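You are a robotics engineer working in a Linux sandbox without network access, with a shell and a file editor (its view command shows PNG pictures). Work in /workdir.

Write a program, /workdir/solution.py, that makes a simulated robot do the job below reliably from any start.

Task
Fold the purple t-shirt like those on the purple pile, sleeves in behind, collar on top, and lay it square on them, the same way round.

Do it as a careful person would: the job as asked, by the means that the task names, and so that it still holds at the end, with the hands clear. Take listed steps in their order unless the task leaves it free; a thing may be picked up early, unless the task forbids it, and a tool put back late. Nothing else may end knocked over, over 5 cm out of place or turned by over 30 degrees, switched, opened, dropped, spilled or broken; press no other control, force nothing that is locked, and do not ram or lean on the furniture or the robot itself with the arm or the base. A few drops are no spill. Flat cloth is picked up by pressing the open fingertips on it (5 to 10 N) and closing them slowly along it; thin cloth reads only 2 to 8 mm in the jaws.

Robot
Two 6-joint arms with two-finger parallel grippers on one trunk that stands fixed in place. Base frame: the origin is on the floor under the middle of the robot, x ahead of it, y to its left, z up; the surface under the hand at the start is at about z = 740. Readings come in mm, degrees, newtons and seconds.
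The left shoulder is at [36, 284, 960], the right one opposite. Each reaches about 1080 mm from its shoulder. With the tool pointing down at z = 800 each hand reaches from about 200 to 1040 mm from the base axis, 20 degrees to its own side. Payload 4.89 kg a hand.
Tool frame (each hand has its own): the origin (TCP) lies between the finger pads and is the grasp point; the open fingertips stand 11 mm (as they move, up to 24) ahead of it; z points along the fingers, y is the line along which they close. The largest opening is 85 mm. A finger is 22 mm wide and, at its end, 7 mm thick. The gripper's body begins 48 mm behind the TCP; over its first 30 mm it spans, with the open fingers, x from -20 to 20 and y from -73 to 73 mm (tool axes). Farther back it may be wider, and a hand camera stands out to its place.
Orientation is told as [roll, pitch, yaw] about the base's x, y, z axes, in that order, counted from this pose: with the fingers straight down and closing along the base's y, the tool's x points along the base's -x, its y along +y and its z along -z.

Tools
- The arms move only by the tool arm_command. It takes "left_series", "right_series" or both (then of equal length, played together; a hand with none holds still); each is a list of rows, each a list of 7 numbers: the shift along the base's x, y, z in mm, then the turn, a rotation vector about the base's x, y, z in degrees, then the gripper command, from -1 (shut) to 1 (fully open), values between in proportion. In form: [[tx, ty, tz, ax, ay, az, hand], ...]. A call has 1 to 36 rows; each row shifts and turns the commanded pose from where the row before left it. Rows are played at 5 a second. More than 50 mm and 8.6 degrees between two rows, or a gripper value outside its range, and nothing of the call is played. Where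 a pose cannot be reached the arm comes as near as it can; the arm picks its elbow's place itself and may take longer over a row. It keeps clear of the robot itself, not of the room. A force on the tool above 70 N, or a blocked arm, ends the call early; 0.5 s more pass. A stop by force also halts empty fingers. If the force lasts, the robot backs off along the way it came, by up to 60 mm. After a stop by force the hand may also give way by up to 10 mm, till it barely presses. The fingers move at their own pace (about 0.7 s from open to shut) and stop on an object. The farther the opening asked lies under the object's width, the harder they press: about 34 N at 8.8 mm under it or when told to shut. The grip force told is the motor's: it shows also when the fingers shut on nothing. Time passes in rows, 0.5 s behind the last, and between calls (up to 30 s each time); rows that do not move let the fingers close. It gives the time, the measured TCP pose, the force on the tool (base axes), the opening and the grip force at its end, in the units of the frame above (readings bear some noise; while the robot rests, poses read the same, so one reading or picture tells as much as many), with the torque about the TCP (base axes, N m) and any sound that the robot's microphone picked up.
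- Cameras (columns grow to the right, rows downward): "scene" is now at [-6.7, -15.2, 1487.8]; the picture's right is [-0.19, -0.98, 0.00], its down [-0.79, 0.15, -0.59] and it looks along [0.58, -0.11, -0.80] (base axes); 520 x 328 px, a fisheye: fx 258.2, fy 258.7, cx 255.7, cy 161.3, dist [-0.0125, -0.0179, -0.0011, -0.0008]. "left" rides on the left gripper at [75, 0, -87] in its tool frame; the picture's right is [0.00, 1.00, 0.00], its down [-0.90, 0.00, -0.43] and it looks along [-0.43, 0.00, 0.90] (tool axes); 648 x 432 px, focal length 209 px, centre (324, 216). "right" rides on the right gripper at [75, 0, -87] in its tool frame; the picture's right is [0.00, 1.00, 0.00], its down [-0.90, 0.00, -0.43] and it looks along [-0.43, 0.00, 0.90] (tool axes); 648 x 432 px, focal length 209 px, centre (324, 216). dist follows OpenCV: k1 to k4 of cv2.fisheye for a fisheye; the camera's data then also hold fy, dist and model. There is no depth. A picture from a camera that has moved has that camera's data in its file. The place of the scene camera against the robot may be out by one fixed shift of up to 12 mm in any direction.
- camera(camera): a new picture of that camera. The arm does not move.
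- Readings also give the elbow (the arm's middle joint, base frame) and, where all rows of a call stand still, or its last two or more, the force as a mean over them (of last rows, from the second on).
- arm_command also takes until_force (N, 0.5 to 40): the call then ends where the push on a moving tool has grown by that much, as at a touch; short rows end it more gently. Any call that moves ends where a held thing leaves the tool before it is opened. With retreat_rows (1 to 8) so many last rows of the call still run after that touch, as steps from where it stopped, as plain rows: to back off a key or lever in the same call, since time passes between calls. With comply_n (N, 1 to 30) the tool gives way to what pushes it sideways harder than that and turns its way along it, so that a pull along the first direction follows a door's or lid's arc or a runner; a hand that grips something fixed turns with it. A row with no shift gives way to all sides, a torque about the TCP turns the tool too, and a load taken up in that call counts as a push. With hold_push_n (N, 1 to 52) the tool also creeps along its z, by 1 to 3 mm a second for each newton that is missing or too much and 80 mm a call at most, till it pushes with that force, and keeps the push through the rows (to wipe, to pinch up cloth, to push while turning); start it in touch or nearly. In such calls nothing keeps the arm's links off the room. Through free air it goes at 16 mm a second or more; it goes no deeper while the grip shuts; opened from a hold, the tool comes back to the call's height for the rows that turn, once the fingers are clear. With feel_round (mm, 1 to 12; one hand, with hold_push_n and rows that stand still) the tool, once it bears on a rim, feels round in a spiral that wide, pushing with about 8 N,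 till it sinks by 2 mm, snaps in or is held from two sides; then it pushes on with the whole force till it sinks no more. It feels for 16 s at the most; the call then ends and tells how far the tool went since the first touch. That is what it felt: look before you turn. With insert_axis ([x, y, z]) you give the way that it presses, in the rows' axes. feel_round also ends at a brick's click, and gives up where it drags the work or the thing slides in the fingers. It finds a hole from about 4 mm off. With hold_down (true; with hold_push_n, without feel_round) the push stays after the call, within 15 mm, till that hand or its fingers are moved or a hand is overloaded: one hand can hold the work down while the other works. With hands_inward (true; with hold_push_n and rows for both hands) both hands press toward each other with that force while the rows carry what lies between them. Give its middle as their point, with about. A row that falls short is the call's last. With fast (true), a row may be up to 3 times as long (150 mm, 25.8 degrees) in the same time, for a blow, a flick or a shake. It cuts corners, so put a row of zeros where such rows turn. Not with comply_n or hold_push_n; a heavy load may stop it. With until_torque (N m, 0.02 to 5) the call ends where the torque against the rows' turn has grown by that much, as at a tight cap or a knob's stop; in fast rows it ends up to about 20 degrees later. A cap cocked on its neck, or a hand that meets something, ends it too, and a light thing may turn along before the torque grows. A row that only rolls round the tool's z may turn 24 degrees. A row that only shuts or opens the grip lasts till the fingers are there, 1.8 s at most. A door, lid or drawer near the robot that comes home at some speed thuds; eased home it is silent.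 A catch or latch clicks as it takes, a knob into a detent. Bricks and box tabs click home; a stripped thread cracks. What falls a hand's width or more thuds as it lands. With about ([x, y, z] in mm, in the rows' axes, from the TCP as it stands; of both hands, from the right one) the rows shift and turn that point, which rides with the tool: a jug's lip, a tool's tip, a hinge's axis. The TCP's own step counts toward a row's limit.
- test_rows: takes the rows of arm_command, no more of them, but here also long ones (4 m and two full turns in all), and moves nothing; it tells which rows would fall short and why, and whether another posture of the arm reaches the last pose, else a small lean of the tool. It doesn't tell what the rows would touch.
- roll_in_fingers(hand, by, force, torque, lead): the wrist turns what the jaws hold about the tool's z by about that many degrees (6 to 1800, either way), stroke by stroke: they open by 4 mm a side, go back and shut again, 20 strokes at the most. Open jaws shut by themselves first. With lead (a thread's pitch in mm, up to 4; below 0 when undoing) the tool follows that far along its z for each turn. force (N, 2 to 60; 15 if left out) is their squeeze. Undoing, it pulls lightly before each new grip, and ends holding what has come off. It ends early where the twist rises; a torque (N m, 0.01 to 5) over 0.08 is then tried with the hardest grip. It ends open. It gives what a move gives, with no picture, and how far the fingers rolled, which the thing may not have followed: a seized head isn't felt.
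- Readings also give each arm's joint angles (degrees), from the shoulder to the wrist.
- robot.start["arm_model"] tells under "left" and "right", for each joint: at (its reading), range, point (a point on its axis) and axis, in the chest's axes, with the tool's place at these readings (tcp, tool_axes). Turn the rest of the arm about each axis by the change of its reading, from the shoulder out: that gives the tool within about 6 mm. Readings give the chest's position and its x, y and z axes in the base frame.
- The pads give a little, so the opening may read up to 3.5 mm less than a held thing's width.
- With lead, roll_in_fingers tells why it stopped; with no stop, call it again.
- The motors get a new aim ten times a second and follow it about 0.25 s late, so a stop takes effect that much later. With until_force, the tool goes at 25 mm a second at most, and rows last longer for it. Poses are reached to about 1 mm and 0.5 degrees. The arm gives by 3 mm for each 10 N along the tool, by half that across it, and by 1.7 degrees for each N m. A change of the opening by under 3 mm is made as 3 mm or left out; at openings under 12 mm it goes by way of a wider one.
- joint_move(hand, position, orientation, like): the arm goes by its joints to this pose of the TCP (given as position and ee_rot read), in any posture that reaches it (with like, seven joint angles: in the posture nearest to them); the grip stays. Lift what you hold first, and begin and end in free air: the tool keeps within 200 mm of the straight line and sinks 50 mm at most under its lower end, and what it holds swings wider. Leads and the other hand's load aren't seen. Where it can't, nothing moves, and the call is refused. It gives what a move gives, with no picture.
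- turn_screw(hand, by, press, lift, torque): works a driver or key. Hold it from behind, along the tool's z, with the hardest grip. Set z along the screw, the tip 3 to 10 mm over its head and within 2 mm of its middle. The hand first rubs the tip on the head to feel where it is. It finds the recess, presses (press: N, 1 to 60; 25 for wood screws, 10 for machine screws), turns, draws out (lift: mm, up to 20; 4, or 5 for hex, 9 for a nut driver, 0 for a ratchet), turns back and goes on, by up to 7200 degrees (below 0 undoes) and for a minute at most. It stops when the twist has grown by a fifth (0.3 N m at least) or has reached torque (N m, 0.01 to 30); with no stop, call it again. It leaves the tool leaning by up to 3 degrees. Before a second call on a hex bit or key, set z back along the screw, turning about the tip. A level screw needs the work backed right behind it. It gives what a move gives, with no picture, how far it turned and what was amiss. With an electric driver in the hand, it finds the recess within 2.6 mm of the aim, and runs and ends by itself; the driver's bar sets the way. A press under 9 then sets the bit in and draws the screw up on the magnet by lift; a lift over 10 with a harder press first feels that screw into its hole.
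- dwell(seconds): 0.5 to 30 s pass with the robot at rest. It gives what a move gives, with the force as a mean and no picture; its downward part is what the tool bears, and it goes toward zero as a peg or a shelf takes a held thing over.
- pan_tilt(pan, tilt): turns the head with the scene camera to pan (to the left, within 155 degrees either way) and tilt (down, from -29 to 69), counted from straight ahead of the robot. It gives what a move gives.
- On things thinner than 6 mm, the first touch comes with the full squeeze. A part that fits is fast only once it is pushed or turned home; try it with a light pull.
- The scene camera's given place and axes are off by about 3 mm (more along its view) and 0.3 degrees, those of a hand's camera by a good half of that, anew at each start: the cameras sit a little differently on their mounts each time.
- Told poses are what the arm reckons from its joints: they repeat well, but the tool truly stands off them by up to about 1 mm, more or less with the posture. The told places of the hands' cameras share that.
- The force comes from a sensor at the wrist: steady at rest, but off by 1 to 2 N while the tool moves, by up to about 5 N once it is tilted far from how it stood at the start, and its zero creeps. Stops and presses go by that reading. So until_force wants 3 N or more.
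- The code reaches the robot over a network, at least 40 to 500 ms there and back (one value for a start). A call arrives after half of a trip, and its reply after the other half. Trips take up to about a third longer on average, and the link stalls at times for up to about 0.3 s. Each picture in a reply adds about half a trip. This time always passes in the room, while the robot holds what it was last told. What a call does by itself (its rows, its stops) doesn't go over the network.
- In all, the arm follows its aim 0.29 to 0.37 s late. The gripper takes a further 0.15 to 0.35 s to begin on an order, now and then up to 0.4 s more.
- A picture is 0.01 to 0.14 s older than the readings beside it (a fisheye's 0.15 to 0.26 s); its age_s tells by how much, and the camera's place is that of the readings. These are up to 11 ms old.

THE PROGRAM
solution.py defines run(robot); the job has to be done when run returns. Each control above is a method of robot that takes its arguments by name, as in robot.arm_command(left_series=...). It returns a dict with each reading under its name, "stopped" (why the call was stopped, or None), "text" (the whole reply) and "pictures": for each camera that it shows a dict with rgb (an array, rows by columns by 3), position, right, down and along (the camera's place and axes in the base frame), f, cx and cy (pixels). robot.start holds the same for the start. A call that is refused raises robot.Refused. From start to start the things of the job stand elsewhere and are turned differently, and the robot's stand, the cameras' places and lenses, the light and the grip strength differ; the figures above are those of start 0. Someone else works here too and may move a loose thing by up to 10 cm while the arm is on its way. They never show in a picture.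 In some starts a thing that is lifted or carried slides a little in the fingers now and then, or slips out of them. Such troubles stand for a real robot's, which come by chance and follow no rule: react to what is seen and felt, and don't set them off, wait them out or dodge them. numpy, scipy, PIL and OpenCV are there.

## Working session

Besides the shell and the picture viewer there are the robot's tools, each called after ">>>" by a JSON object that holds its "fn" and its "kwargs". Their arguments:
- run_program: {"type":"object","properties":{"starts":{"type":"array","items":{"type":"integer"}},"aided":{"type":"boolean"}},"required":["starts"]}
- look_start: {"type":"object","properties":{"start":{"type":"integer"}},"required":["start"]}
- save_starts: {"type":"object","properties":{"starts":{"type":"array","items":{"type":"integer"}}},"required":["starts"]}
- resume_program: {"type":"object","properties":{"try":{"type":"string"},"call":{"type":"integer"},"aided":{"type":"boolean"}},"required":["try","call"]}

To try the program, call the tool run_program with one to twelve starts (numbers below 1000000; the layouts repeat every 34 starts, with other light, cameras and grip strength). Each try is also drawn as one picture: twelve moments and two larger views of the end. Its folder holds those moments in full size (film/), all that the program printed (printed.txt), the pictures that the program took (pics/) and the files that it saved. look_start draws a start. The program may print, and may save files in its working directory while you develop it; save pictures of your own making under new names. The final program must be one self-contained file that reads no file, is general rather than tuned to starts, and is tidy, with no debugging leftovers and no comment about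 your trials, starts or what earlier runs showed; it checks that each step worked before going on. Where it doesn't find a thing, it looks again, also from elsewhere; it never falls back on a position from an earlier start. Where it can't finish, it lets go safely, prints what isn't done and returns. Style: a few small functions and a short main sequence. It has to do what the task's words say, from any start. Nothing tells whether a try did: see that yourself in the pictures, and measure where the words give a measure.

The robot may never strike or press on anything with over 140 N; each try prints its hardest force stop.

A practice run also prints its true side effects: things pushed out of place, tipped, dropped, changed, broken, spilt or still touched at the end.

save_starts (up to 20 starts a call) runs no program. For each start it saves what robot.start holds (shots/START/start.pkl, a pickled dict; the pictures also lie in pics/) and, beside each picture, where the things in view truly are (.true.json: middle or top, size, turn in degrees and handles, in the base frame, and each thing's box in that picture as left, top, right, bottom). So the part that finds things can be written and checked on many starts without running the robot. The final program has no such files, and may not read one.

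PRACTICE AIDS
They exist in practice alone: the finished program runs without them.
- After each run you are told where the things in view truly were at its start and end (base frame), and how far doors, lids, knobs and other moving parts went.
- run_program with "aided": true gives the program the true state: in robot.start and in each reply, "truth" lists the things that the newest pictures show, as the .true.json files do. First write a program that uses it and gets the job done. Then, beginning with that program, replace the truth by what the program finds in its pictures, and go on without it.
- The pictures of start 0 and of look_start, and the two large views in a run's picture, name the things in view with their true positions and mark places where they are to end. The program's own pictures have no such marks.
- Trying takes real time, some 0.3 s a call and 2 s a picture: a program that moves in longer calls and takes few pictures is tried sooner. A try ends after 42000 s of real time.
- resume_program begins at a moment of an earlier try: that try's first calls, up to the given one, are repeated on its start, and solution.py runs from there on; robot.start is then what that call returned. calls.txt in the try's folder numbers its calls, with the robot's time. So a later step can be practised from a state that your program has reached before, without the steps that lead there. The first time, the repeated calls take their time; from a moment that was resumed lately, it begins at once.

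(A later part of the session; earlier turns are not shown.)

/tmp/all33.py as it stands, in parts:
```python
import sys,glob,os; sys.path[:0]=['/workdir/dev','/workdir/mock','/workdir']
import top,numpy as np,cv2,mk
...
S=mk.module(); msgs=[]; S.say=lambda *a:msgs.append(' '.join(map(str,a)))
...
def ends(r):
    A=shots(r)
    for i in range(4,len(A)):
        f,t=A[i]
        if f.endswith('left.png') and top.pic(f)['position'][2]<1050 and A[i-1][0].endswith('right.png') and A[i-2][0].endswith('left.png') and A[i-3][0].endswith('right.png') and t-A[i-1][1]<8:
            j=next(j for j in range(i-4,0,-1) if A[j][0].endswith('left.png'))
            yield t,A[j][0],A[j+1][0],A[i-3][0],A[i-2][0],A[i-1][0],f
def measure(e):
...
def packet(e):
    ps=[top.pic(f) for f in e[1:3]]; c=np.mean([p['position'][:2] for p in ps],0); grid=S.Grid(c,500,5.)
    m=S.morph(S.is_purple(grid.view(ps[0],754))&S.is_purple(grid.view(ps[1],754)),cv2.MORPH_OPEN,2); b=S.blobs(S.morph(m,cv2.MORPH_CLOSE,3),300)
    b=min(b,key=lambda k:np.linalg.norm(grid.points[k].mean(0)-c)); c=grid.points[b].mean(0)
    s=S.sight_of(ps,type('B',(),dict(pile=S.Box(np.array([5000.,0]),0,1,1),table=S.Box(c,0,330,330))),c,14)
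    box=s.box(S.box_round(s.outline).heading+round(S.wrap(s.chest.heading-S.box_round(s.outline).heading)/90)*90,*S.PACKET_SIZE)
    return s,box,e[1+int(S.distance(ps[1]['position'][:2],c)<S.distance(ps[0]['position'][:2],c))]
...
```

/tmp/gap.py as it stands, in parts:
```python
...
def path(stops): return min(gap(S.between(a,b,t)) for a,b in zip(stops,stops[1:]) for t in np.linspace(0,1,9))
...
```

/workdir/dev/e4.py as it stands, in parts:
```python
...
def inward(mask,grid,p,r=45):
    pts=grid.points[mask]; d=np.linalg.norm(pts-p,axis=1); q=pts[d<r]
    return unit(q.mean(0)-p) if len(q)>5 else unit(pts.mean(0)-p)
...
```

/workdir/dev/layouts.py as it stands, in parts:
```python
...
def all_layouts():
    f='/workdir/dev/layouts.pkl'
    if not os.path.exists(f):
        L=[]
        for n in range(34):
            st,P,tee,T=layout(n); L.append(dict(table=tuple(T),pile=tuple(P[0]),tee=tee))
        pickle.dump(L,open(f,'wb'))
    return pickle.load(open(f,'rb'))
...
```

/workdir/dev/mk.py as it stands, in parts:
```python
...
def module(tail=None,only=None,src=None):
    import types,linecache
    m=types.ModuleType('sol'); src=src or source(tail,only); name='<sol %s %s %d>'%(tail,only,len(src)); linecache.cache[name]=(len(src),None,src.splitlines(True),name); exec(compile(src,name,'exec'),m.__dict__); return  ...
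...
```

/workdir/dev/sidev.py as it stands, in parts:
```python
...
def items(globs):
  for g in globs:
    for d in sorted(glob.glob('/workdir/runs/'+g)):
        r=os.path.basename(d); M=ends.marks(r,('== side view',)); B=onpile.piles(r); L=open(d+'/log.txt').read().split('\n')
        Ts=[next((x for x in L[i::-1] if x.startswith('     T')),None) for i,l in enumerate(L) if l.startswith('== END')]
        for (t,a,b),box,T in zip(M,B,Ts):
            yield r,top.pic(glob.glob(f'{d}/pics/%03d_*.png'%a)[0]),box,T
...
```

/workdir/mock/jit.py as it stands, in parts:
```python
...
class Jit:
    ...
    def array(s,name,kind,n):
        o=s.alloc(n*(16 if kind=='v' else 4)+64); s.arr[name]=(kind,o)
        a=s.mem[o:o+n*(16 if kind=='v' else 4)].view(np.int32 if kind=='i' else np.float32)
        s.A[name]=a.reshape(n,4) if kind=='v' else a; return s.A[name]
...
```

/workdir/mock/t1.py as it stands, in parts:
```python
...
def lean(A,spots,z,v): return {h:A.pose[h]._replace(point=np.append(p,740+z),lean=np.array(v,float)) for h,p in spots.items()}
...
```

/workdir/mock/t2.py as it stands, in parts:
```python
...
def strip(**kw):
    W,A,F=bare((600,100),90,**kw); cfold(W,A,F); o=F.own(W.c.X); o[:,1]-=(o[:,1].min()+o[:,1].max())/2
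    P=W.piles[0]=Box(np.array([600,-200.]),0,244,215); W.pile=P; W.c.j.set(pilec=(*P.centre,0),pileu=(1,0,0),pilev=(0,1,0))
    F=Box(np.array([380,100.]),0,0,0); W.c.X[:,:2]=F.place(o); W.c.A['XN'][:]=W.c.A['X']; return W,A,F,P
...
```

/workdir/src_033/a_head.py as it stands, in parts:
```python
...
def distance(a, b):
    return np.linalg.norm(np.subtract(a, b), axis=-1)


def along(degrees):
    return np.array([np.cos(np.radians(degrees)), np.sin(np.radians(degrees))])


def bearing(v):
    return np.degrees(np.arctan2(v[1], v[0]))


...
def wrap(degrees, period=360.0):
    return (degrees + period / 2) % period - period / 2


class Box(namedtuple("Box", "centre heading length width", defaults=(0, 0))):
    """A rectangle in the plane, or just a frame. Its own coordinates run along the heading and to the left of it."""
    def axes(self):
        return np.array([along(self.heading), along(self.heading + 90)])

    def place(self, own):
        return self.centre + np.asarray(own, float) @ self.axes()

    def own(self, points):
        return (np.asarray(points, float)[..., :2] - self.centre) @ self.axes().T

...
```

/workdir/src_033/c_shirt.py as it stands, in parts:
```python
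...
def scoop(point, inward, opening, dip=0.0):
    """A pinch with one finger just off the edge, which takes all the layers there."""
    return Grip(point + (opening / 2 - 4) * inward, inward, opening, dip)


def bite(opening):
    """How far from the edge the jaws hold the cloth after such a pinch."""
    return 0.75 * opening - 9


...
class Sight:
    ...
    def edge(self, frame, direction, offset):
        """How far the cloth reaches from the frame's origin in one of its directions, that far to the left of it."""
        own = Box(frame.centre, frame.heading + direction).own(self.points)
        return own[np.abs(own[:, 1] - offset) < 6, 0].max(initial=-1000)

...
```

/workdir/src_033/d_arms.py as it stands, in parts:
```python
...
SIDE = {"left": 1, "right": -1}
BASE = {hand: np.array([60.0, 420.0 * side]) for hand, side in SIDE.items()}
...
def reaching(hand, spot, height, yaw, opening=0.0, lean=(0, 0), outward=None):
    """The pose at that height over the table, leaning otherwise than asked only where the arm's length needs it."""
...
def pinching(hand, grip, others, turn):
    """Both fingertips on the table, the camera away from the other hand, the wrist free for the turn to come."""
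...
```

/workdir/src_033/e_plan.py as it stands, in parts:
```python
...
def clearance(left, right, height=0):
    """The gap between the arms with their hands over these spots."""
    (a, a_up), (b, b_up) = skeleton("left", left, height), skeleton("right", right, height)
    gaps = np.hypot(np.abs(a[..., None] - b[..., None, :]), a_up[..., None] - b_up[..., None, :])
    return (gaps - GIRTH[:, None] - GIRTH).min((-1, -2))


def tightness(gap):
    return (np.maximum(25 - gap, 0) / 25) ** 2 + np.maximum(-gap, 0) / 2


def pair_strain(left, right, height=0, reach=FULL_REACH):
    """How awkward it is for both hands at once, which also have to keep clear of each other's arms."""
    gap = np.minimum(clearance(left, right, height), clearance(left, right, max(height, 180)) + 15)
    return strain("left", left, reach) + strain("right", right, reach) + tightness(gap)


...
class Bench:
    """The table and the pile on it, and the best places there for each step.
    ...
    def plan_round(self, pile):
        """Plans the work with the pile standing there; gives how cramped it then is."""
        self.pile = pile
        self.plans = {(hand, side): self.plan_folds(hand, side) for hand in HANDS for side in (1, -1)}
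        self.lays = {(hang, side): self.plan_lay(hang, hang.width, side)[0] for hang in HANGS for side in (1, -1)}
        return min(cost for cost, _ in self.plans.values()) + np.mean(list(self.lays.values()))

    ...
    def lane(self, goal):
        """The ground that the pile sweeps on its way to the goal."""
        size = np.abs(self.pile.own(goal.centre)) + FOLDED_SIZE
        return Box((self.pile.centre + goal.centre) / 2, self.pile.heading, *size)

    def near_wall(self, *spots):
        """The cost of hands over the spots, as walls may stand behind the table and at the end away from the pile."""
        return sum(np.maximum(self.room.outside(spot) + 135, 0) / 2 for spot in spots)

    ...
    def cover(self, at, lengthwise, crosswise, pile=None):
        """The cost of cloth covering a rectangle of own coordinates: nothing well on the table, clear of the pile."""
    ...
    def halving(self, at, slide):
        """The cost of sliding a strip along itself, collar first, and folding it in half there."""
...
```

```bash
cd /workdir; sed -n '/^class Grip\|^Grip/,/^class Sight/p' src/c_shirt.py | head -60; grep -n "CORNER\b" src/*.py | head; cat > /tmp/cross33.py <<'E'
import sys; sys.path[:0]=['/tmp','/workdir/dev','/workdir/mock','/workdir']
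from all33 import *
for r in sys.argv[1:]:
    for e in ends(r):
        pile,s,box,prof,F=measure(e); ks,kb,kf=packet(e); kb=kb._replace(heading=S.wrap(kb.heading))
        grips={};out=[];held={}
        for hand,side in S.SIDE.items():
            corner=np.array([min(ks.edge(kb,0,side*S.CORNER)-4,kb.length/2-18),side*(S.CORNER+14)]); inward=-S.along(side*S.PACKET_SLANT)
            grips[hand]=S.scoop(kb.place(corner),inward@kb.axes(),64,6); held[hand]=corner+S.bite(64)*inward
        for hand,g in grips.items():
            p=S.pinching(hand,g,[grips[o].spot for o in grips if o!=hand],0)
            c=24*max(0.9-abs(S.along(p.yaw+90)@kb.axes()[0]),0)
            goal=S.Box(pile.place((-8,0)),pile.heading,*kb[2:]); q=S.reaching(hand,goal.place(held[hand]),57,p.yaw+S.wrap(goal.heading-kb.heading),0,-8*goal.axes()[0])
            out.append('%s jaw%4.0f lean%s c%3.0f held%s | yaw err %3.0f lean %s'%(hand[0],S.wrap(p.yaw+90-kb.heading,180),p.lean@kb.axes().T,c,held[hand],q.yaw-p.yaw-S.wrap(goal.heading-kb.heading),q.lean@goal.axes().T))
        m0=kb.own(ks.chest.place(S.MOON)); m1=pile.own(s.chest.place(S.MOON))
        print(r[9:],'%4.0f'%e[0],'hd %3.0f'%kb.heading,'L%.0f'%kb.length,'moon',m0,'->',m1,'dW %2.0f'%(box.width-kb.width),'h %.0f'%np.percentile(prof,95),*out)
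E
python3 /tmp/cross33.py $(ls runs | grep '^025_\|^033_')
```

```text
Grip = namedtuple("Grip", "spot inward opening dip", defaults=(40.0, 0.0))


def scoop(point, inward, opening, dip=0.0):
    """A pinch with one finger just off the edge, which takes all the layers there."""
    return Grip(point + (opening / 2 - 4) * inward, inward, opening, dip)


def bite(opening):
    """How far from the edge the jaws hold the cloth after such a pinch."""
    return 0.75 * opening - 9


def resample(polygon):
    """Evenly spaced points round a polygon, anticlockwise, and the outward normals there."""
    if cv2.contourArea(np.float32(polygon), True) < 0:
        polygon = polygon[::-1]
    closed = np.vstack([polygon, polygon[:1]])
    walked = np.append(0, np.cumsum(distance(closed[1:], closed[:-1])))
    points = np.stack([np.interp(np.arange(0, walked[-1], SPACING), walked, c) for c in closed.T], -1)
    return points, across(unit(np.roll(points, 2, 0) - np.roll(points, -2, 0)))


PATTERN, PATTERN_NORMALS = resample(np.vstack([HALF_PATTERN, HALF_PATTERN[-2:0:-1] * (1, -1)]))


def stretch(start, end, side=1):
    """The part of the pattern's edge within a rectangle of its own coordinates."""
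    corners = np.multiply([start, end], (1, side))
    return ((PATTERN >= corners.min(0)) & (PATTERN <= corners.max(0))).all(1)


WHOLE, NECK = stretch((-5, -300), (500, 300)), stretch((430, -130), (500, 130))


def chest_frame(grid, pale):
    """Where the flat shirt would lie, judged by its print alone; None if too little of that shows."""
    parts = blobs(pale, 2000 / grid.step ** 2)
    if not parts:
        return None
    edge = resample(grid.outline(parts[0]))[0]

    def frame_at(x, y, heading):
        return Box(np.array([x, y]), heading).moved(-MOON)

    def errors(numbers):
        own = frame_at(*numbers).own(edge)
        return np.maximum(distance(own, MOON) - MOON_RADIUS, CUT_RADIUS - distance(own, CUT)) + 1

    guesses = ([*(edge.mean(0) - 20 * along(heading + 90)), heading] for heading in range(0, 360, 45))
    best = min((least_squares(errors, guess, loss="cauchy", f_scale=3, max_nfev=25) for guess in guesses),
               key=lambda result: result.cost)
    return frame_at(*best.x) if SPACING * np.sum(np.abs(best.fun) < 4) > 200 else None


class Sight:
src/c_shirt.py:6:HEM_CORNER, ARMPIT, CUFF, SLEEVE_TIP, SLEEVE_TOP = (0, 166), (272, 167), (263, 208), (356, 260), (403, 197)
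src/c_shirt.py:8:HALF_PATTERN = np.array([(0, 0), HEM_CORNER, ARMPIT, CUFF, SLEEVE_TIP, SLEEVE_TOP, SHOULDER, NECK_SIDE, COLLAR_TIP,
src/e_plan.py:7:CORNER = 82.0                       # from its middle to where the hands hold it once the sides are in
src/e_plan.py:60:    return pair_strain(*pile.place([(80, CORNER), (80, -CORNER)]), 60)
src/e_plan.py:142:            pair = at(lengthwise, -CORNER), at(lengthwise, CORNER)
src/g_spread.py:23:    corners = [landmark(arms, sight, frame, HEM_CORNER, (-45, 215), side) for side in (1, -1)]
src/g_spread.py:105:        grips = {hand: Grip(box.place((lengthwise, SIDE[hand] * CORNER)), box.axes()[0], openings[hand])
src/g_spread.py:114:    width = hang_up(arms, bench, BY_SHOULDERS.depth + 50, level + 400, 2 * CORNER + 15)
src/i_pile.py:69:        corner = np.array([min(sight.edge(packet, 0, side * CORNER) - 4, packet.length / 2 - 18), side * (CORNER + 14)])
400  196 hd  62 L233 moon [-49.   6.] -> [-45.  -0.] dW 13 h 36 l jaw  25 lean[-5. -3.] c  0 held[63. 80.] | yaw err   0 lean [-8. -0.] r jaw -25 lean[-5.  3.] c  0 held[ 63. -80.] | yaw err   0 lean [-8. -0.]
401  346 hd  60 L212 moon [-52.  18.] -> [-49.  27.] dW 12 h 43 l jaw  25 lean[-5. -3.] c  0 held[53. 80.] | yaw err  -0 lean [-8. -0.] r jaw -25 lean[-5.  3.] c  0 held[ 53. -80.] | yaw err   0 lean [-8. -0.]
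402  292 hd -37 L240 moon [-41.  12.] -> [-42.  15.] dW 10 h 41 l jaw  74 lean[13. -6.] c 15 held[67. 80.] | yaw err   0 lean [2. 2.] r jaw -25 lean[-5.  3.] c  0 held[ 67. -80.] | yaw err   0 lean [-8. -0.]
402  641 hd  39 L227 moon [-51.  -8.] -> [-43. -17.] dW  8 h 49 l jaw  25 lean[-5. -3.] c  0 held[60. 80.] | yaw err  -0 lean [0. 2.] r jaw -87 lean[21.  2.] c 21 held[ 60. -80.] | yaw err  -0 lean [-8. -0.]
402 1484 hd  55 L223 moon [-47. -30.] -> [-45.  -9.] dW  1 h 43 l jaw  25 lean[-5. -3.] c  0 held[58. 80.] | yaw err   0 lean [1. 4.] r jaw  17 lean[  3. -18.] c  0 held[ 58. -80.] | yaw err  -0 lean [-8. -0.]
403  294 hd  72 L233 moon [-45.   8.] -> [-45.   3.] dW 18 h 36 l jaw  25 lean[-5. -3.] c  0 held[63. 80.] | yaw err   0 lean [-8. -0.] r jaw -67 lean[8. 7.] c 12 held[ 63. -80.] | yaw err   0 lean [-8. -0.]
404  244 hd -28 L223 moon [-41.   3.] -> [-47.   9.] dW 10 h 37 l jaw  25 lean[-5. -3.] c  0 held[58. 80.] | yaw err   0 lean [-8. -0.] r jaw -25 lean[-5.  3.] c  0 held[ 58. -80.] | yaw err   0 lean [-8. -0.]
405  899 hd  39 L231 moon [-42. -11.] -> [-39. -10.] dW  8 h 35 l jaw  25 lean[-5. -3.] c  0 held[62. 80.] | yaw err   0 lean [ 7. -8.] r jaw -25 lean[-3.  2.] c  0 held[ 62. -80.] | yaw err   0 lean [-8.  0.]
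406 1353 hd -48 L203 moon [-53.   9.] -> [-65.  14.] dW 10 h 44 l jaw  79 lean[15. -5.] c 17 held[48. 80.] | yaw err   0 lean [20. -6.] r jaw -25 lean[-5.  3.] c  0 held[ 48. -80.] | yaw err   0 lean [-8. -0.]
407  268 hd  49 L232 moon [-44.  -8.] -> [-44. -12.] dW 18 h 37 l jaw  25 lean[-5. -3.] c  0 held[62. 80.] | yaw err   0 lean [-8. -0.] r jaw -52 lean[-0.  6.] c  7 held[ 62. -80.] | yaw err   0 lean [-8. -0.]
408  226 hd -26 L225 moon [-45.  15.] -> [-47.  14.] dW  6 h 39 l jaw  25 lean[-5. -3.] c  0 held[59. 80.] | yaw err   0 lean [-8. -0.] r jaw -25 lean[-5.  3.] c  0 held[ 59. -80.] | yaw err  -0 lean [-8. -0.]
410  258 hd -19 L229 moon [-44.   3.] -> [-47.  10.] dW 12 h 36 l jaw  25 lean[-5. -3.] c  0 held[61. 80.] | yaw err   0 lean [-8. -0.] r jaw -25 lean[-5.  3.] c  0 held[ 61. -80.] | yaw err   0 lean [-8. -0.]
411  288 hd  37 L234 moon [-40.  -2.] -> [-33.  -5.] dW 12 h 34 l jaw  25 lean[-5. -3.] c  0 held[64. 80.] | yaw err   0 lean [ 15. -16.] r jaw -25 lean[-5.  3.] c  0 held[ 64. -80.] | yaw err  -0 lean [-8. -0.]
412  342 hd -16 L229 moon [-50.   1.] -> [-48.   1.] dW 14 h 36 l jaw  25 lean[-5. -3.] c  0 held[61. 80.] | yaw err   0 lean [-8.  0.] r jaw -25 lean[-5.  3.] c  0 held[ 61. -80.] | yaw err   0 lean [-8.  0.]
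413  212 hd  50 L232 moon [-46.  -3.] -> [-59.  -7.] dW 18 h 41 l jaw  25 lean[-5. -3.] c  0 held[63. 80.] | yaw err   0 lean [-8. -0.] r jaw -63 lean[6. 7.] c 11 held[ 62. -80.] | yaw err   0 lean [-8. -0.]
414  341 hd -38 L214 moon [-48.  26.] -> [-55.  28.] dW  6 h 41 l jaw  58 lean[ 1. -6.] c  9 held[54. 80.] | yaw err   0 lean [-8.  0.] r jaw -25 lean[-5.  3.] c  0 held[ 54. -80.] | yaw err   0 lean [-8.  0.]
415  203 hd  45 L225 moon [-55. -12.] -> [-53. -21.] dW 22 h 39 l jaw  25 lean[-5. -3.] c  0 held[59. 80.] | yaw err  -0 lean [ 1. -4.] r jaw -62 lean[6. 7.] c 10 held[ 59. -80.] | yaw err   0 lean [-8. -0.]
416  223 hd  58 L226 moon [-53. -16.] -> [-55. -17.] dW  9 h 47 l jaw  25 lean[-5. -3.] c  0 held[58. 80.] | yaw err   0 lean [-8.  0.] r jaw -79 lean[15.  5.] c 17 held[ 59. -80.] | yaw err   0 lean [-8.  0.]
416  495 hd  59 L224 moon [-40.  13.] -> [-39.   8.] dW  8 h 47 l jaw  25 lean[-5. -3.] c  0 held[59. 80.] | yaw err   0 lean [-8. -0.] r jaw -50 lean[-0.  6.] c  6 held[ 59. -80.] | yaw err   0 lean [-8. -0.]
416  770 hd  60 L238 moon [-45.  -5.] -> [-43. -13.] dW 15 h 39 l jaw  25 lean[-5. -3.] c  0 held[66. 80.] | yaw err   0 lean [-8.  0.] r jaw -49 lean[-2.  5.] c  6 held[ 66. -80.] | yaw err   0 lean [-8.  0.]
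416 1139 hd  56 L224 moon [-51.  -6.] -> [-51.  -5.] dW 10 h 39 l jaw  25 lean[-5. -3.] c  0 held[59. 80.] | yaw err   0 lean [-8. -0.] r jaw -25 lean[-3.  1.] c  0 held[ 59. -80.] | yaw err   0 lean [-8. -0.]
417  212 hd  57 L232 moon [-54.   0.] -> [-50.  -4.] dW 10 h 48 l jaw  25 lean[-5. -3.] c  0 held[63. 80.] | yaw err   0 lean [-8. -0.] r jaw -89 lean[23.  1.] c 21 held[ 63. -80.] | yaw err   0 lean [-8. -0.]
417  411 hd  58 L232 moon [-49. -16.] -> [-50. -27.] dW 21 h 38 l jaw  25 lean[-5. -3.] c  0 held[63. 80.] | yaw err   0 lean [-8. -0.] r jaw -64 lean[5. 6.] c 11 held[ 63. -80.] | yaw err   0 lean [-8. -0.]
417  607 hd  59 L222 moon [-51. -16.] -> [-57. -18.] dW 12 h 50 l jaw  25 lean[-5. -3.] c  0 held[57. 80.] | yaw err   0 lean [-8. -0.] r jaw -87 lean[20.  2.] c 20 held[ 57. -80.] | yaw err   0 lean [-8. -0.]
417  932 hd -19 L229 moon [-42.   5.] -> [-40.  10.] dW  9 h 31 l jaw  25 lean[-5. -3.] c  0 held[61. 80.] | yaw err   0 lean [-8.  0.] r jaw -25 lean[-5.  3.] c  0 held[ 61. -80.] | yaw err   0 lean [-8.  0.]
418  186 hd  61 L223 moon [-59.  -2.] -> [-57.  -3.] dW 11 h 36 l jaw  25 lean[-5. -3.] c  0 held[55. 80.] | yaw err   0 lean [-8. -0.] r jaw -25 lean[-5.  3.] c  0 held[ 58. -80.] | yaw err   0 lean [-8. -0.]
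419  251 hd -27 L225 moon [-46.   9.] -> [-48.  16.] dW 12 h 36 l jaw  25 lean[-5. -3.] c  0 held[59. 80.] | yaw err   0 lean [-8. -0.] r jaw -25 lean[-5.  3.] c  0 held[ 59. -80.] | yaw err   0 lean [-8. -0.]
420  185 hd  46 L232 moon [-50.  -7.] -> [-50. -17.] dW 15 h 50 l jaw  25 lean[-5. -3.] c  0 held[60. 80.] | yaw err   0 lean [-5. -2.] r jaw -86 lean[23.  3.] c 20 held[ 63. -80.] | yaw err   0 lean [-8. -0.]
420  383 hd  47 L235 moon [-39.  -1.] -> [-44. -11.] dW 22 h 33 l jaw  25 lean[-5. -3.] c  0 held[64. 80.] | yaw err   0 lean [-4. -2.] r jaw -59 lean[5. 7.] c  9 held[ 64. -80.] | yaw err   0 lean [-8.  0.]
420  884 hd  61 L225 moon [-57.  19.] -> [-59.   8.] dW 24 h 52 l jaw  25 lean[-5. -3.] c  0 held[59. 80.] | yaw err   0 lean [-5. -1.] r jaw -81 lean[16.  4.] c 18 held[ 59. -80.] | yaw err   0 lean [-8. -0.]
420 1046 hd  62 L228 moon [-54.  17.] -> [-62.  28.] dW 24 h 48 l jaw  25 lean[-5. -3.] c  0 held[61. 80.] | yaw err   0 lean [-5. -2.] r jaw -66 lean[7. 6.] c 12 held[ 61. -80.] | yaw err   0 lean [-8.  0.]
420 1338 hd  47 L234 moon [-52.   6.] -> [-55.  -0.] dW 20 h 38 l jaw  25 lean[-5. -3.] c  0 held[63. 80.] | yaw err  -0 lean [-4. -2.] r jaw -61 lean[5. 7.] c 10 held[ 62. -80.] | yaw err   0 lean [-8.  0.]
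421  315 hd -27 L234 moon [-58.  12.] -> [-62.   7.] dW  1 h 38 l jaw  54 lean[ 4. -8.] c  7 held[63. 80.] | yaw err   0 lean [-8. -0.] r jaw -25 lean[-5.  3.] c  0 held[ 63. -80.] | yaw err   0 lean [-8. -0.]
422  311 hd -28 L226 moon [-40.  -4.] -> [-36.   6.] dW 12 h 38 l jaw  25 lean[-5. -3.] c  0 held[59. 80.] | yaw err   0 lean [ 19. -13.] r jaw -25 lean[-5.  3.] c  0 held[ 59. -80.] | yaw err   0 lean [-8. -0.]
423  193 hd  52 L231 moon [-56.  18.] -> [-59.  19.] dW  9 h 41 l jaw  25 lean[-5. -3.] c  0 held[62. 80.] | yaw err   0 lean [-8. -0.] r jaw -56 lean[4. 8.] c  8 held[ 62. -80.] | yaw err   0 lean [-8. -0.]
```

```bash
cd /workdir; cp /tmp/all33.py /tmp/cross33.py /tmp/fin33.py dev/; cat src/e_plan.py; cat dev/plans.py; cat dev/layouts.py | head -40; cat mock/replay.py 2>/dev/null | head -40; sed -n 1,40p dev/replay.py
```

```text
# ---------------------------------------------------------------- where to work

TOO_AWKWARD = 8.0                   # the cost beyond which a hold is not tried
FOLD_LINE = 102.0                   # from the shirt's middle to the creases along its sides
CORNER = 82.0                       # from its middle to where the hands hold it once the sides are in
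SLIDES = (0, 75, 150, 225, 300)     # by how much the strip may be drawn along before it is halved
GIRTH = np.array([105, 105, 145, 100, 55, 55, 60, 60], np.float32)  # an arm's radius along its skeleton

# How the shirt hangs from two hands: about how far they are apart, its depth, and how far it stands out beside them.
Hang = namedtuple("Hang", "width depth margin")
BY_SHOULDERS, BY_SIDE, BY_HEM, BY_ANY = HANGS = (Hang(220, 455, 110), Hang(430, 400, 50), Hang(300, 490, 90),
                                                 Hang(300, 510, 40))


def strain(hand, spots, reach=FULL_REACH):
    """How awkward it is for the hand to reach the spots: nothing when near, a lot when it cannot."""
    way = distance(spots, BASE[hand])
    too_far, too_near = np.maximum(way - reach, 0), np.maximum(330 - way, 0)
    return (np.maximum(way - reach + 160, 0) / 160) ** 2 + too_far / 2 + too_near / 20


def skeleton(hand, spots, height):
    """Points from the shoulder to the gripper with the hand over the spots: their spots (complex) and their heights."""
    offset = ((spots - BASE[hand]) @ (1, 1j)).astype(np.complex64)
    way = np.maximum(np.abs(offset), 250)
    outward = offset / way * np.exp(1j * SIDE[hand] * np.arcsin(WRIST_OFFSET / way))
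    tip = np.sqrt(way ** 2 - WRIST_OFFSET ** 2) + 1j * np.float32(TABLE_Z + height - SHOULDER_Z)
    wrist = tip - WRIST_LINK + 1j * np.float32(HAND_LENGTH)
    span = np.minimum(np.abs(wrist), ARM_SPAN[1])
    wrist = wrist / np.abs(wrist) * span
    rise = np.arccos((UPPER_ARM ** 2 + span ** 2 - FOREARM ** 2) / (2 * UPPER_ARM * span))
    elbow, flange = UPPER_ARM * wrist / span * np.exp(1j * rise), wrist + WRIST_LINK
    forearm, gripper = (elbow + wrist) / 2, (flange + tip) / 2
    flat = np.stack([elbow / 3, elbow * 2 / 3, elbow, forearm, wrist, wrist, flange, gripper], -1)
    inward = np.float32([1, 1, 1, 0, 0, 1, 1, 1]) * WRIST_OFFSET * SIDE[hand]
    return np.complex64(BASE[hand] @ (1, 1j)) + outward[..., None] * (flat.real - 1j * inward), flat.imag


def clearance(left, right, height=0):
    """The gap between the arms with their hands over these spots."""
    (a, a_up), (b, b_up) = skeleton("left", left, height), skeleton("right", right, height)
    gaps = np.hypot(np.abs(a[..., None] - b[..., None, :]), a_up[..., None] - b_up[..., None, :])
    return (gaps - GIRTH[:, None] - GIRTH).min((-1, -2))


def tightness(gap):
    return (np.maximum(25 - gap, 0) / 25) ** 2 + np.maximum(-gap, 0) / 2


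def pair_strain(left, right, height=0, reach=FULL_REACH):
    """How awkward it is for both hands at once, which also have to keep clear of each other's arms."""
    gap = np.minimum(clearance(left, right, height), clearance(left, right, max(height, 180)) + 15)
    return strain("left", left, reach) + strain("right", right, reach) + tightness(gap)


def pile_strain(pile):
    """How awkward it is to take or lay a folded shirt there."""
    return pair_strain(*pile.place([(80, CORNER), (80, -CORNER)]), 60)


class Bench:
    """The table and the pile on it, and the best places there for each step.

    The pile has a home, where it has to end; a dock, the nearest place at which both hands reach it; and, where room
    is short, a place to be parked at while the shirt is being folded. Costs are reckoned for all spots of the table at
    once, through a function "at" that places the shirt's own coordinates at each of them.
    """

    def __init__(self, table, pile):
        self.table, self.pile = table, pile
        self.laden = False              # whether the shirt has been laid on the pile
        self.loose = np.empty((0, 2))   # the outline of the shirt, if it lies on the table
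        self.hangs = []                 # how it has been hung up since it was last folded
        away = np.sign(table.own(pile.centre)[0]), np.sign(table.own((0, 0))[1])
        self.room = Box(table.place(np.multiply(away, 1000)), table.heading, table.length + 2000, table.width + 2000)
        own = np.mgrid[-table.length / 2:table.length / 2:25, -table.width / 2:table.width / 2:25]
        spots = table.place(own.reshape(2, -1).T)
        self.spots = spots[np.minimum(strain("left", spots), strain("right", spots)) < 30]
        self.make_home(pile)

    def make_home(self, pile):
        """Chooses the dock and the parking place for a pile that has to end there."""
        shifted = (pile.moved((0, shift)) for shift in range(0, 500, 25))
        self.home, self.dock, self.park = pile, next((box for box in shifted if pile_strain(box) < 4), pile), None
        cramp = self.plan_round(pile)
        if cramp > 14:
            to_wall = along(pile.heading + wrap(self.table.heading + 90 - pile.heading, 180))
            behind = pile._replace(centre=pile.centre - (self.room.outside(pile.centre) + 300) * to_wall)
            self.park = behind if self.plan_round(behind) < cramp - 3 else None
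            self.plan_round(pile)

    def plan_round(self, pile):
        """Plans the work with the pile standing there; gives how cramped it then is."""
        self.pile = pile
        self.plans = {(hand, side): self.plan_folds(hand, side) for hand in HANDS for side in (1, -1)}
        self.lays = {(hang, side): self.plan_lay(hang, hang.width, side)[0] for hang in HANGS for side in (1, -1)}
        return min(cost for cost, _ in self.plans.values()) + np.mean(list(self.lays.values()))

    def note_pile(self, pile):
        """Takes in where the pile was seen, if it was; where someone else has put it, that is its home."""
        if pile and distance(pile.centre, self.pile.centre) > 35:
            self.make_home(pile._replace(centre=self.home.centre + pile.centre - self.pile.centre))
            self.plan_round(pile)
        self.pile = pile or self.pile

    def lane(self, goal):
        """The ground that the pile sweeps on its way to the goal."""
        size = np.abs(self.pile.own(goal.centre)) + FOLDED_SIZE
        return Box((self.pile.centre + goal.centre) / 2, self.pile.heading, *size)

    def near_wall(self, *spots):
        """The cost of hands over the spots, as walls may stand behind the table and at the end away from the pile."""
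        return sum(np.maximum(self.room.outside(spot) + 135, 0) / 2 for spot in spots)

    def near_edge(self, *spots):
        """The cost of letting go of the cloth over the spots, from where it might slide off the table."""
        return sum(np.maximum(self.table.outside(spot) + 40, 0) for spot in spots)

    def cover(self, at, lengthwise, crosswise, pile=None):
        """The cost of cloth covering a rectangle of own coordinates: nothing well on the table, clear of the pile."""
        ticks = (np.linspace(low, high, int(abs(high - low) / 70) + 2) for low, high in (lengthwise, crosswise))
        spots = np.array([at(a, b) for a, b in itertools.product(*ticks)])
        to_edge = np.minimum(-self.table.outside(spots), -self.room.outside(spots) - 70)
        to_pile = (pile or self.pile).outside(spots)
        return ((np.clip(70 - np.minimum(to_edge, to_pile - 25), 0, 70) / 40) ** 2
                + np.maximum(-to_edge, 0) / 6 + np.maximum(-to_edge - 60, 0) / 2
                + np.maximum(25 - to_pile, 0) / 2 + np.maximum(-to_pile, 0)).max(0)

    def best(self, headings, cost):
        """The least of cost(heading, at) over the headings and the table's spots, and the frame that has it."""
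        found = []
        for heading in headings:
            costs = cost(heading, lambda *own: Box(self.spots, heading).place(own))
            found.append((costs.min(), Box(self.spots[costs.argmin()], heading)))
        return min(found, key=lambda entry: entry[0])

    def halving(self, at, slide):
        """The cost of sliding a strip along itself, collar first, and folding it in half there."""
        def corners(lengthwise, height=0, reach=FULL_REACH):
            pair = at(lengthwise, -CORNER), at(lengthwise, CORNER)
            return pair_strain(*pair, height, reach) + self.near_wall(*pair)

        return (corners(440) + corners(425 + slide, 75) + 2 * corners(25 + slide, 0, 990) + slide / 200
                + self.cover(at, (slide, slide + 255), (-FOLD_LINE, FOLD_LINE), self.lane(self.dock)))

    def plan_folds(self, shoulder_hand, side):
        """Where to lay the shirt face down, that side still open, so that all further folds are within reach."""
        def cost(heading, at):
            def pair(upper, lower):
                return (at(upper[0], upper[1] * side), at(lower[0], lower[1] * side))[::SIDE[shoulder_hand]]

            def ends(upper, lower, height=0):
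                return pair_strain(*pair(upper, lower), height) + self.near_wall(*pair(upper, lower))

            first_side = (ends((435, 280), (16, 280), 380) + ends((435, -FOLD_LINE), (16, -FOLD_LINE))
                          + tightness(clearance(*pair((435, -FOLD_LINE - 115), (16, -FOLD_LINE - 115)), 30)))
            second_side = ends((345, 240), (22, 155)) + ends((350, -10), (22, 65))
            in_half = np.min([self.halving(at, slide) for slide in SLIDES[::2]], 0)
            room = (self.cover(at, (0, 465), (-FOLD_LINE * side, 169 * side))
                    + self.cover(at, (265, 360), (210 * side, 256 * side)))
            return first_side + second_side + in_half + room + (wrap(heading + 180 - self.pile.heading) / 120) ** 2

        return self.best(180 - SIDE[shoulder_hand] * np.arange(0, 81, 10), cost)

    def drawback(self, shoulder_hand, sides=(1, -1)):
        """How much worse than need be the folding goes with the shoulder in that hand."""
        return min(self.plans[shoulder_hand, side][0] for side in sides) - min(cost for cost, _ in self.plans.values())

    def next_strain(self, hang, at, side):
        """How awkward the next hold is likely to be once the shirt is laid out."""
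        if hang is BY_SIDE:
            return pair_strain(at(255, 210 * side), at(255, -210 * side))
        if hang is BY_ANY:
            return pair_strain(at(420, 150 * side), at(420, -150 * side))
        costs = []
        for line in (FOLD_LINE, -FOLD_LINE):
            shoulder, hem = (at(a, line) for a in ((0, 430) if hang is BY_SHOULDERS else (430, 0)))
            costs.append(np.minimum(pair_strain(shoulder, hem) + self.drawback("left"),
                                    pair_strain(hem, shoulder) + self.drawback("right")))
        return np.minimum(costs, 12).mean(0)

    def plan_lay(self, hang, width, side):
        """The cost of laying out the hanging shirt, and where; side 1 trails it away from the robot."""
        half, start, lane = width / 2, hang.depth + 10, self.lane(self.park or self.pile)

        def cost(_, at):
            first, middle, last = ((at(a, side * half), at(a, -side * half)) for a in (start, start / 2, 0))
            return (pair_strain(*first, start, 1000) + pair_strain(*last) + self.near_wall(*first, *last)
                    + tightness(np.minimum(clearance(*middle, start / 2), clearance(*last, 130)) - 15)
                    + self.cover(at, (0, min(hang.depth, 460)), (-half - hang.margin, half + hang.margin), lane)
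                    + self.near_edge(*middle, *last) + np.minimum(self.next_strain(hang, at, side), 12))

        return self.best(90 * (1 - side) + np.arange(-75, 76, 15), cost)
import sys,time;sys.path[:0]=['/workdir/dev','/workdir/mock','/workdir']
from layouts import all_layouts,canvas,px,mont
import numpy as np,cv2,solution as S
from multiprocessing import Pool
K=7.
def draw(im,frame,poly,col): cv2.polylines(im,[px(frame.place(poly),K)],True,col,1)
def lay(bench,hang,width,side):
    return S.plan_lay(bench,hang,width,side)
def one(n):
    l=all_layouts()[n]; t=time.time(); b=S.Bench(S.Box(*l['table']),S.Box(l['pile'][0],l['pile'][1],215,200)); t=time.time()-t; ims=[]; txt=f'{n} t{t:.1f} '
    for hang,w in ((S.BY_ANY,460),(S.BY_HEM,330),(S.BY_SHOULDERS,220),(S.BY_SIDE,430)):
        im=canvas(l,K)
        for side,col in ((1,(0,120,0)),(-1,(0,0,0))):
            c,f=lay(b,hang,w,side); m=w/2+hang.margin; d=min(hang.depth,460)
            draw(im,f,[(0,m),(d,m),(d,-m),(0,-m)],col)
            for h,cc in zip(S.HANDS,((255,0,0),(0,0,255))): cv2.circle(im,px(f.place((0,side*S.SIDE[h]*w/2)),K),3,cc,-1)
            txt+='%5.1f'%c
        txt+=' |'; ims.append(im)
    for hand in S.HANDS:
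        im=canvas(l,K)
        for side,col in ((1,(0,120,0)),(-1,(0,0,0))):
            c,f=b.plans[hand,side]; draw(im,f,S.PATTERN[S.PATTERN[:,1]*side>-102],col); txt+='%5.1f'%c
        ims.append(im)
    return txt,ims
if __name__=='__main__':
    ns=[int(a) for a in sys.argv[1:]] or range(34)
    R=Pool(2).map(one,ns)
    print('any+- | hem | shoulders | side | left+- right+-')
    for t,_ in R: print(t)
    cv2.imwrite('/tmp/m.png',mont(sum((i for _,i in R),[]),6,None,[n for n in ns for _ in range(6)]))
import sys,pickle,os;sys.path[:0]=['/workdir/dev','/workdir/mock']
from world import *
def all_layouts():
    f='/workdir/dev/layouts.pkl'
    if not os.path.exists(f):
        L=[]
        for n in range(34):
            st,P,tee,T=layout(n); L.append(dict(table=tuple(T),pile=tuple(P[0]),tee=tee))
        pickle.dump(L,open(f,'wb'))
    return pickle.load(open(f,'rb'))
def px(p,k=7.): p=np.asarray(p,float); return np.stack([(1100-p[...,1])/k,(1500-p[...,0])/k],-1).astype(np.int32)
def canvas(l,k=7.):
    im=np.full((int(1600/k),int(1950/k),3),255,np.uint8); T=S0.Box(*l['table']); P=S0.Box(*l['pile'])
    cv2.fillPoly(im,[px(T.corners(),k)],(170,210,240)); cv2.fillPoly(im,[px(P.corners(),k)],(180,60,150)); cv2.line(im,px(P.centre,k),px(P.place((122,0)),k),(255,255,255),1)
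    for h,c in zip(HANDS,((255,0,0),(0,0,255))):
        for r in(300,895,1035): cv2.circle(im,px(S0.BASE[h],k),int(r/k),c,1)
    return im
if __name__=='__main__':
    ims=[]
    for n,l in enumerate(all_layouts()):
        im=canvas(l); cv2.fillPoly(im,[px(np.array(l['tee']['corners'])[:,:2])],(220,150,200)); ims.append(im); P=S0.Box(*l['pile'])
        print(n,np.round(P.centre),round(P.heading),'L far/near',[round(np.linalg.norm(P.place(q)-S0.BASE['left'])) for q in((95,80),(-95,80))],'R',[round(np.linalg.norm(P.place(q)-S0.BASE['right'])) for q in((95,-80),(-95,-80))])
    cv2.imwrite('/tmp/m.png',mont(ims,7,None,range(34)))
"""python3 dev/replay.py RUNGLOB...: offline decisions at each LOOK, and print pixels at each hang"""
import sys,glob,os,re; sys.path[:0]=['/workdir/dev','/workdir/mock','/workdir']
import top,ends,numpy as np,solution as S,types
from layouts import all_layouts
from multiprocessing import Pool
def bench_of(r,plans=True):
    l=all_layouts()[int(r.split('start')[1])%34]; T=S.Box(*l['table']); P=S.Box(l['pile'][0],l['pile'][1],215,200)
    if not plans: return types.SimpleNamespace(table=T,pile=P)
    return S.Bench(T,P)
def pics(r,ns): return [top.pic(glob.glob(f'/workdir/runs/{r}/pics/%03d_*.png'%n)[0]) for n in ns]
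def one(r):
    out=[]; S.say=lambda *a:out.append(' '.join(map(str,a))); b=bench_of(r); L=open(f'/workdir/runs/{r}/log.txt').read()
    if b.park and 'pushed' in L.split('== LOOK')[0]: b.plan_round(b.park)
    txt=f'{r} plans '+str({k[0][0]+str(k[1]):round(float(v[0]),1) for k,v in b.plans.items()})
    for t,a,c in ends.marks(r,('== LOOK',)):
        ps=pics(r,(a,c)); s=S.sight_of(ps,b,np.mean([p['position'][:2] for p in ps],0),4)
        if not s: continue
        f=s.fit(); txt+=f'\n {a} area {s.area/1000:.0f} print {s.print_area:.0f} chest {bool(s.chest)}'
        for side in (1,-1) if s.chest and s.area>115000 else ():
            out.clear(); g=S.side_grips(s,f,side,1.15,0); txt+=' | '+out[0][5:].replace('0.','.')
            for hands in (S.HANDS,S.HANDS[::-1]) if g else ():
                G=dict(zip(hands,g[1])); sp=[G[h].spot for h in S.HANDS]; txt+=' %s %.1f+%.1f+%.1f'%(hands[0][0],S.pair_strain(*sp),b.near_wall(*sp)/2,b.drawback(hands[0],[side]))
    return txt
if __name__=='__main__':
    np.set_printoptions(suppress=True,precision=2,linewidth=200)
    for t in Pool(2).map(one,[os.path.basename(d) for g in sys.argv[1:] for d in sorted(glob.glob('/workdir/runs/'+g))]): print(t)
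```

```bash
cd /workdir; cat > /tmp/pl4.py <<'E'
import sys,time;sys.path[:0]=['/workdir/dev','/workdir/mock','/workdir']
from layouts import all_layouts
import numpy as np,mk
from multiprocessing import Pool
S=mk.module(); S.say=lambda *a:0
def jaws(strip,slide):
    kb=S.Box(strip.place((slide+115,0)),S.wrap(strip.heading+180),230,207); grips={}
    for hand,side in S.SIDE.items():
        grips[hand]=S.scoop(kb.place((97,side*96)),-S.along(side*25)@kb.axes(),64,6)
    out=[]
    for hand,g in grips.items():
        p=S.pinching(hand,g,[grips[o].spot for o in grips if o!=hand],0)
        out.append((abs(S.wrap(p.yaw+90-S.bearing(g.inward),180)),S.distance(g.spot,S.BASE[hand])))
    return max(out),kb
def old_cost(b,f,hand,side,slide):
    at=lambda *own:f.place(own)
    def pair(upper, lower): return (at(upper[0], upper[1] * side), at(lower[0], lower[1] * side))[::S.SIDE[hand]]
    def ends(upper, lower, height=0): return S.pair_strain(*pair(upper, lower), height) + b.near_wall(*pair(upper, lower))
    first=ends((435, 280), (16, 280), 380) + ends((435, -102), (16, -102))+ S.tightness(S.clearance(*pair((435, -217), (16, -217)), 30))
    second=ends((345, 240), (22, 155)) + ends((350, -10), (22, 65))
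    room=b.cover(at, (0, 465), (-102 * side, 169 * side))+ b.cover(at, (265, 360), (210 * side, 256 * side))
    def corners(l,h=0): 
        p=at(l,-82),at(l,82); return S.pair_strain(*p,h)+b.near_wall(*p)
    return first,second,room,corners(440),corners(425+slide,75),b.cover(at,(slide,slide+255),(-102,102),b.lane(b.dock))
def one(n):
    l=all_layouts()[n]; b=S.Bench(S.Box(*l['table']),S.Box(l['pile'][0],l['pile'][1],215,200))
    if b.park: b.plan_round(b.park)
    txt='%2d%s'%(n,'P' if b.park else ' '); R=[]
    for (hand,side),(c,f) in b.plans.items():
        slide=min(S.SLIDES,key=lambda s:b.halving(lambda *own:f.place(own),s)); (e,r),kb=jaws(f,slide)
        parts=old_cost(b,f,hand,side,slide); R.append((c,e,parts))
        txt+=' |%s%+d c%4.1f hd%4.0f s%3d r%4.0f e%2.0f'%(hand[0],side,c,kb.heading,slide,r,e)
        if len(sys.argv)>1 and sys.argv[1]=='v': txt+=' ['+' '.join('%.1f'%p for p in parts)+']'
    return txt,R
if __name__=='__main__':
    out=Pool(2).map(one,range(34))
    for t,_ in out: print(t)
    R=[r for _,Rs in out for r in Rs if r[0]<min(q[0] for q in Rs)+6]
    print(len(R),'bad jaws',sum(r[1]>10 for r in R),'mean parts',np.mean([r[2] for r in R],0).round(2),'max',np.max([r[2] for r in R],0).round(1))
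E
time python3 /tmp/pl4.py
```

```text
 0  |l+1 c 0.2 hd -30 s  0 r 741 e 0 |l-1 c 0.7 hd -10 s  0 r 769 e 0 |r+1 c 0.9 hd  50 s150 r 811 e 0 |r-1 c 1.1 hd  50 s 75 r 888 e 0
 1P |l+1 c 2.9 hd -30 s150 r 850 e 0 |l-1 c28.8 hd -40 s 75 r 825 e 0 |r+1 c 4.0 hd  50 s150 r 897 e28 |r-1 c 5.5 hd  40 s150 r 962 e48
 2  |l+1 c 1.1 hd -20 s  0 r 852 e 0 |l-1 c 4.7 hd -10 s  0 r 746 e 0 |r+1 c 2.2 hd  70 s150 r 877 e 0 |r-1 c 2.9 hd  60 s150 r 931 e42
 3  |l+1 c 2.6 hd -40 s225 r 732 e 0 |l-1 c 5.8 hd -50 s150 r 613 e 0 |r+1 c 3.8 hd  50 s150 r 911 e32 |r-1 c 2.5 hd  40 s225 r 842 e 0
 4  |l+1 c 0.5 hd -30 s  0 r 765 e 0 |l-1 c 1.6 hd -20 s  0 r 754 e 0 |r+1 c 1.4 hd  60 s150 r 817 e 0 |r-1 c 2.2 hd  60 s150 r 884 e 0
 5  |l+1 c 0.9 hd -30 s  0 r 814 e 0 |l-1 c 2.8 hd -10 s  0 r 774 e 0 |r+1 c 1.5 hd  60 s150 r 878 e 0 |r-1 c 2.4 hd  50 s150 r 915 e32
 6P |l+1 c14.7 hd -40 s 75 r 944 e47 |l-1 c81.8 hd -50 s  0 r 955 e47 |r+1 c11.2 hd  40 s  0 r 960 e42 |r-1 c10.3 hd  40 s  0 r 971 e54
 7  |l+1 c 6.6 hd -30 s 75 r 851 e 0 |l-1 c31.7 hd -10 s  0 r 781 e 0 |r+1 c 3.7 hd  50 s150 r 940 e41 |r-1 c 3.1 hd  50 s300 r 870 e 0
 8  |l+1 c 0.7 hd -20 s  0 r 828 e 0 |l-1 c 3.6 hd -20 s  0 r 710 e 0 |r+1 c 1.8 hd  70 s150 r 873 e 0 |r-1 c 2.7 hd  60 s150 r 924 e40
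 9  |l+1 c 1.7 hd -20 s  0 r 848 e 0 |l-1 c11.7 hd   0 s  0 r 752 e 0 |r+1 c 2.4 hd  70 s150 r 885 e 0 |r-1 c 5.6 hd  60 s150 r 969 e55
10  |l+1 c 0.9 hd -20 s  0 r 835 e 0 |l-1 c 2.6 hd -30 s  0 r 776 e 0 |r+1 c 1.6 hd  60 s150 r 882 e 0 |r-1 c 2.3 hd  60 s150 r 916 e37
11  |l+1 c 0.5 hd -30 s  0 r 770 e 0 |l-1 c 1.7 hd -10 s  0 r 764 e 0 |r+1 c 1.3 hd  60 s150 r 852 e 0 |r-1 c 2.0 hd  60 s150 r 886 e 0
12  |l+1 c 7.4 hd -20 s  0 r 863 e 0 |l-1 c26.4 hd -10 s 75 r 708 e 0 |r+1 c 2.9 hd  60 s150 r 947 e46 |r-1 c 4.3 hd  60 s300 r 929 e39
13P |l+1 c 3.9 hd -30 s 75 r 813 e 0 |l-1 c41.7 hd -40 s  0 r 902 e29 |r+1 c 3.9 hd  40 s150 r 935 e29 |r-1 c 6.9 hd  50 s150 r 969 e56
14  |l+1 c 2.3 hd -30 s150 r 778 e 0 |l-1 c 8.4 hd -50 s150 r 820 e 0 |r+1 c 3.3 hd  50 s150 r 925 e37 |r-1 c 2.6 hd  40 s150 r 932 e36
15  |l+1 c 1.1 hd -30 s  0 r 869 e 0 |l-1 c 4.2 hd -40 s  0 r 849 e 0 |r+1 c 1.7 hd  50 s150 r 875 e 0 |r-1 c 2.3 hd  50 s150 r 918 e34
16  |l+1 c15.6 hd -10 s  0 r 861 e 0 |l-1 c41.9 hd -70 s  0 r 664 e 0 |r+1 c 5.8 hd  60 s300 r 925 e35 |r-1 c17.4 hd  70 s300 r 975 e50
17  |l+1 c 0.1 hd -30 s  0 r 735 e 0 |l-1 c 0.7 hd -20 s  0 r 807 e 0 |r+1 c 0.9 hd  50 s 75 r 874 e 0 |r-1 c 0.8 hd  40 s 75 r 819 e 0
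18  |l+1 c 1.2 hd -30 s 75 r 811 e 0 |l-1 c 3.9 hd -30 s150 r 628 e 0 |r+1 c 1.6 hd  50 s150 r 846 e 0 |r-1 c 1.5 hd  50 s150 r 888 e 0
19  |l+1 c13.4 hd -60 s  0 r 884 e 0 |l-1 c67.9 hd -30 s  0 r 787 e 0 |r+1 c 9.5 hd  80 s150 r 959 e48 |r-1 c23.9 hd  70 s300 r 965 e48
20  |l+1 c 7.0 hd -30 s  0 r 851 e 0 |l-1 c32.7 hd -10 s150 r 644 e 0 |r+1 c 3.2 hd  60 s150 r 935 e42 |r-1 c 4.5 hd  50 s150 r 955 e46
21  |l+1 c 1.4 hd -30 s  0 r 864 e 0 |l-1 c 7.0 hd -10 s  0 r 785 e 0 |r+1 c 1.8 hd  50 s225 r 836 e 0 |r-1 c 2.2 hd  50 s150 r 899 e26
22  |l+1 c 0.1 hd -30 s  0 r 739 e 0 |l-1 c 0.5 hd -20 s  0 r 831 e 0 |r+1 c 1.0 hd  50 s 75 r 869 e 0 |r-1 c 1.1 hd  40 s150 r 821 e 0
23P |l+1 c 5.1 hd -40 s 75 r 933 e42 |l-1 c47.0 hd -50 s  0 r 945 e45 |r+1 c 7.9 hd  50 s  0 r 965 e50 |r-1 c 7.1 hd  30 s  0 r 962 e42
24  |l+1 c 0.2 hd -30 s  0 r 745 e 0 |l-1 c 0.7 hd -20 s  0 r 837 e 0 |r+1 c 1.0 hd  50 s150 r 807 e 0 |r-1 c 0.9 hd  40 s150 r 810 e 0
25  |l+1 c 0.3 hd -30 s  0 r 734 e 0 |l-1 c 0.6 hd -30 s  0 r 777 e 0 |r+1 c 1.2 hd  60 s150 r 847 e 0 |r-1 c 1.2 hd  50 s150 r 845 e 0
26  |l+1 c 0.3 hd -20 s  0 r 785 e 0 |l-1 c 0.8 hd -20 s  0 r 696 e 0 |r+1 c 1.2 hd  60 s150 r 833 e 0 |r-1 c 1.6 hd  50 s150 r 866 e 0
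27  |l+1 c 2.5 hd -20 s  0 r 853 e 0 |l-1 c 9.2 hd -10 s  0 r 740 e 0 |r+1 c 2.6 hd  70 s150 r 911 e35 |r-1 c 3.6 hd  60 s150 r 948 e49
28P |l+1 c 6.9 hd -40 s150 r 910 e32 |l-1 c61.1 hd -50 s150 r 912 e32 |r+1 c11.3 hd  50 s  0 r 923 e40 |r-1 c 9.3 hd  40 s  0 r 956 e51
29  |l+1 c 2.7 hd -20 s  0 r 842 e 0 |l-1 c 6.1 hd -30 s  0 r 677 e 0 |r+1 c 2.7 hd  70 s150 r 911 e35 |r-1 c 3.2 hd  60 s150 r 945 e47
30  |l+1 c 0.1 hd -30 s  0 r 720 e 0 |l-1 c 0.6 hd -10 s  0 r 760 e 0 |r+1 c 0.9 hd  60 s 75 r 826 e 0 |r-1 c 1.0 hd  50 s 75 r 878 e 0
31  |l+1 c 1.4 hd -30 s 75 r 811 e 0 |l-1 c 3.9 hd -20 s150 r 747 e 0 |r+1 c 1.5 hd  50 s150 r 843 e 0 |r-1 c 1.3 hd  40 s150 r 845 e 0
32  |l+1 c12.3 hd -50 s300 r 966 e54 |l-1 c13.5 hd -50 s300 r 951 e37 |r+1 c73.7 hd  40 s  0 r 845 e 0 |r-1 c24.5 hd  60 s  0 r 954 e28
33  |l+1 c 0.8 hd -30 s  0 r 804 e 0 |l-1 c 3.0 hd -10 s  0 r 756 e 0 |r+1 c 1.5 hd  60 s150 r 877 e 0 |r-1 c 2.2 hd  50 s150 r 896 e25
118 bad jaws 37 mean parts [0.55 0.04 0.88 0.04 0.14 0.35] max [7.7 1.1 6.1 0.6 3.  6.4]
real	3m33.632s
user	6m14.174s
sys	0m21.158s
```

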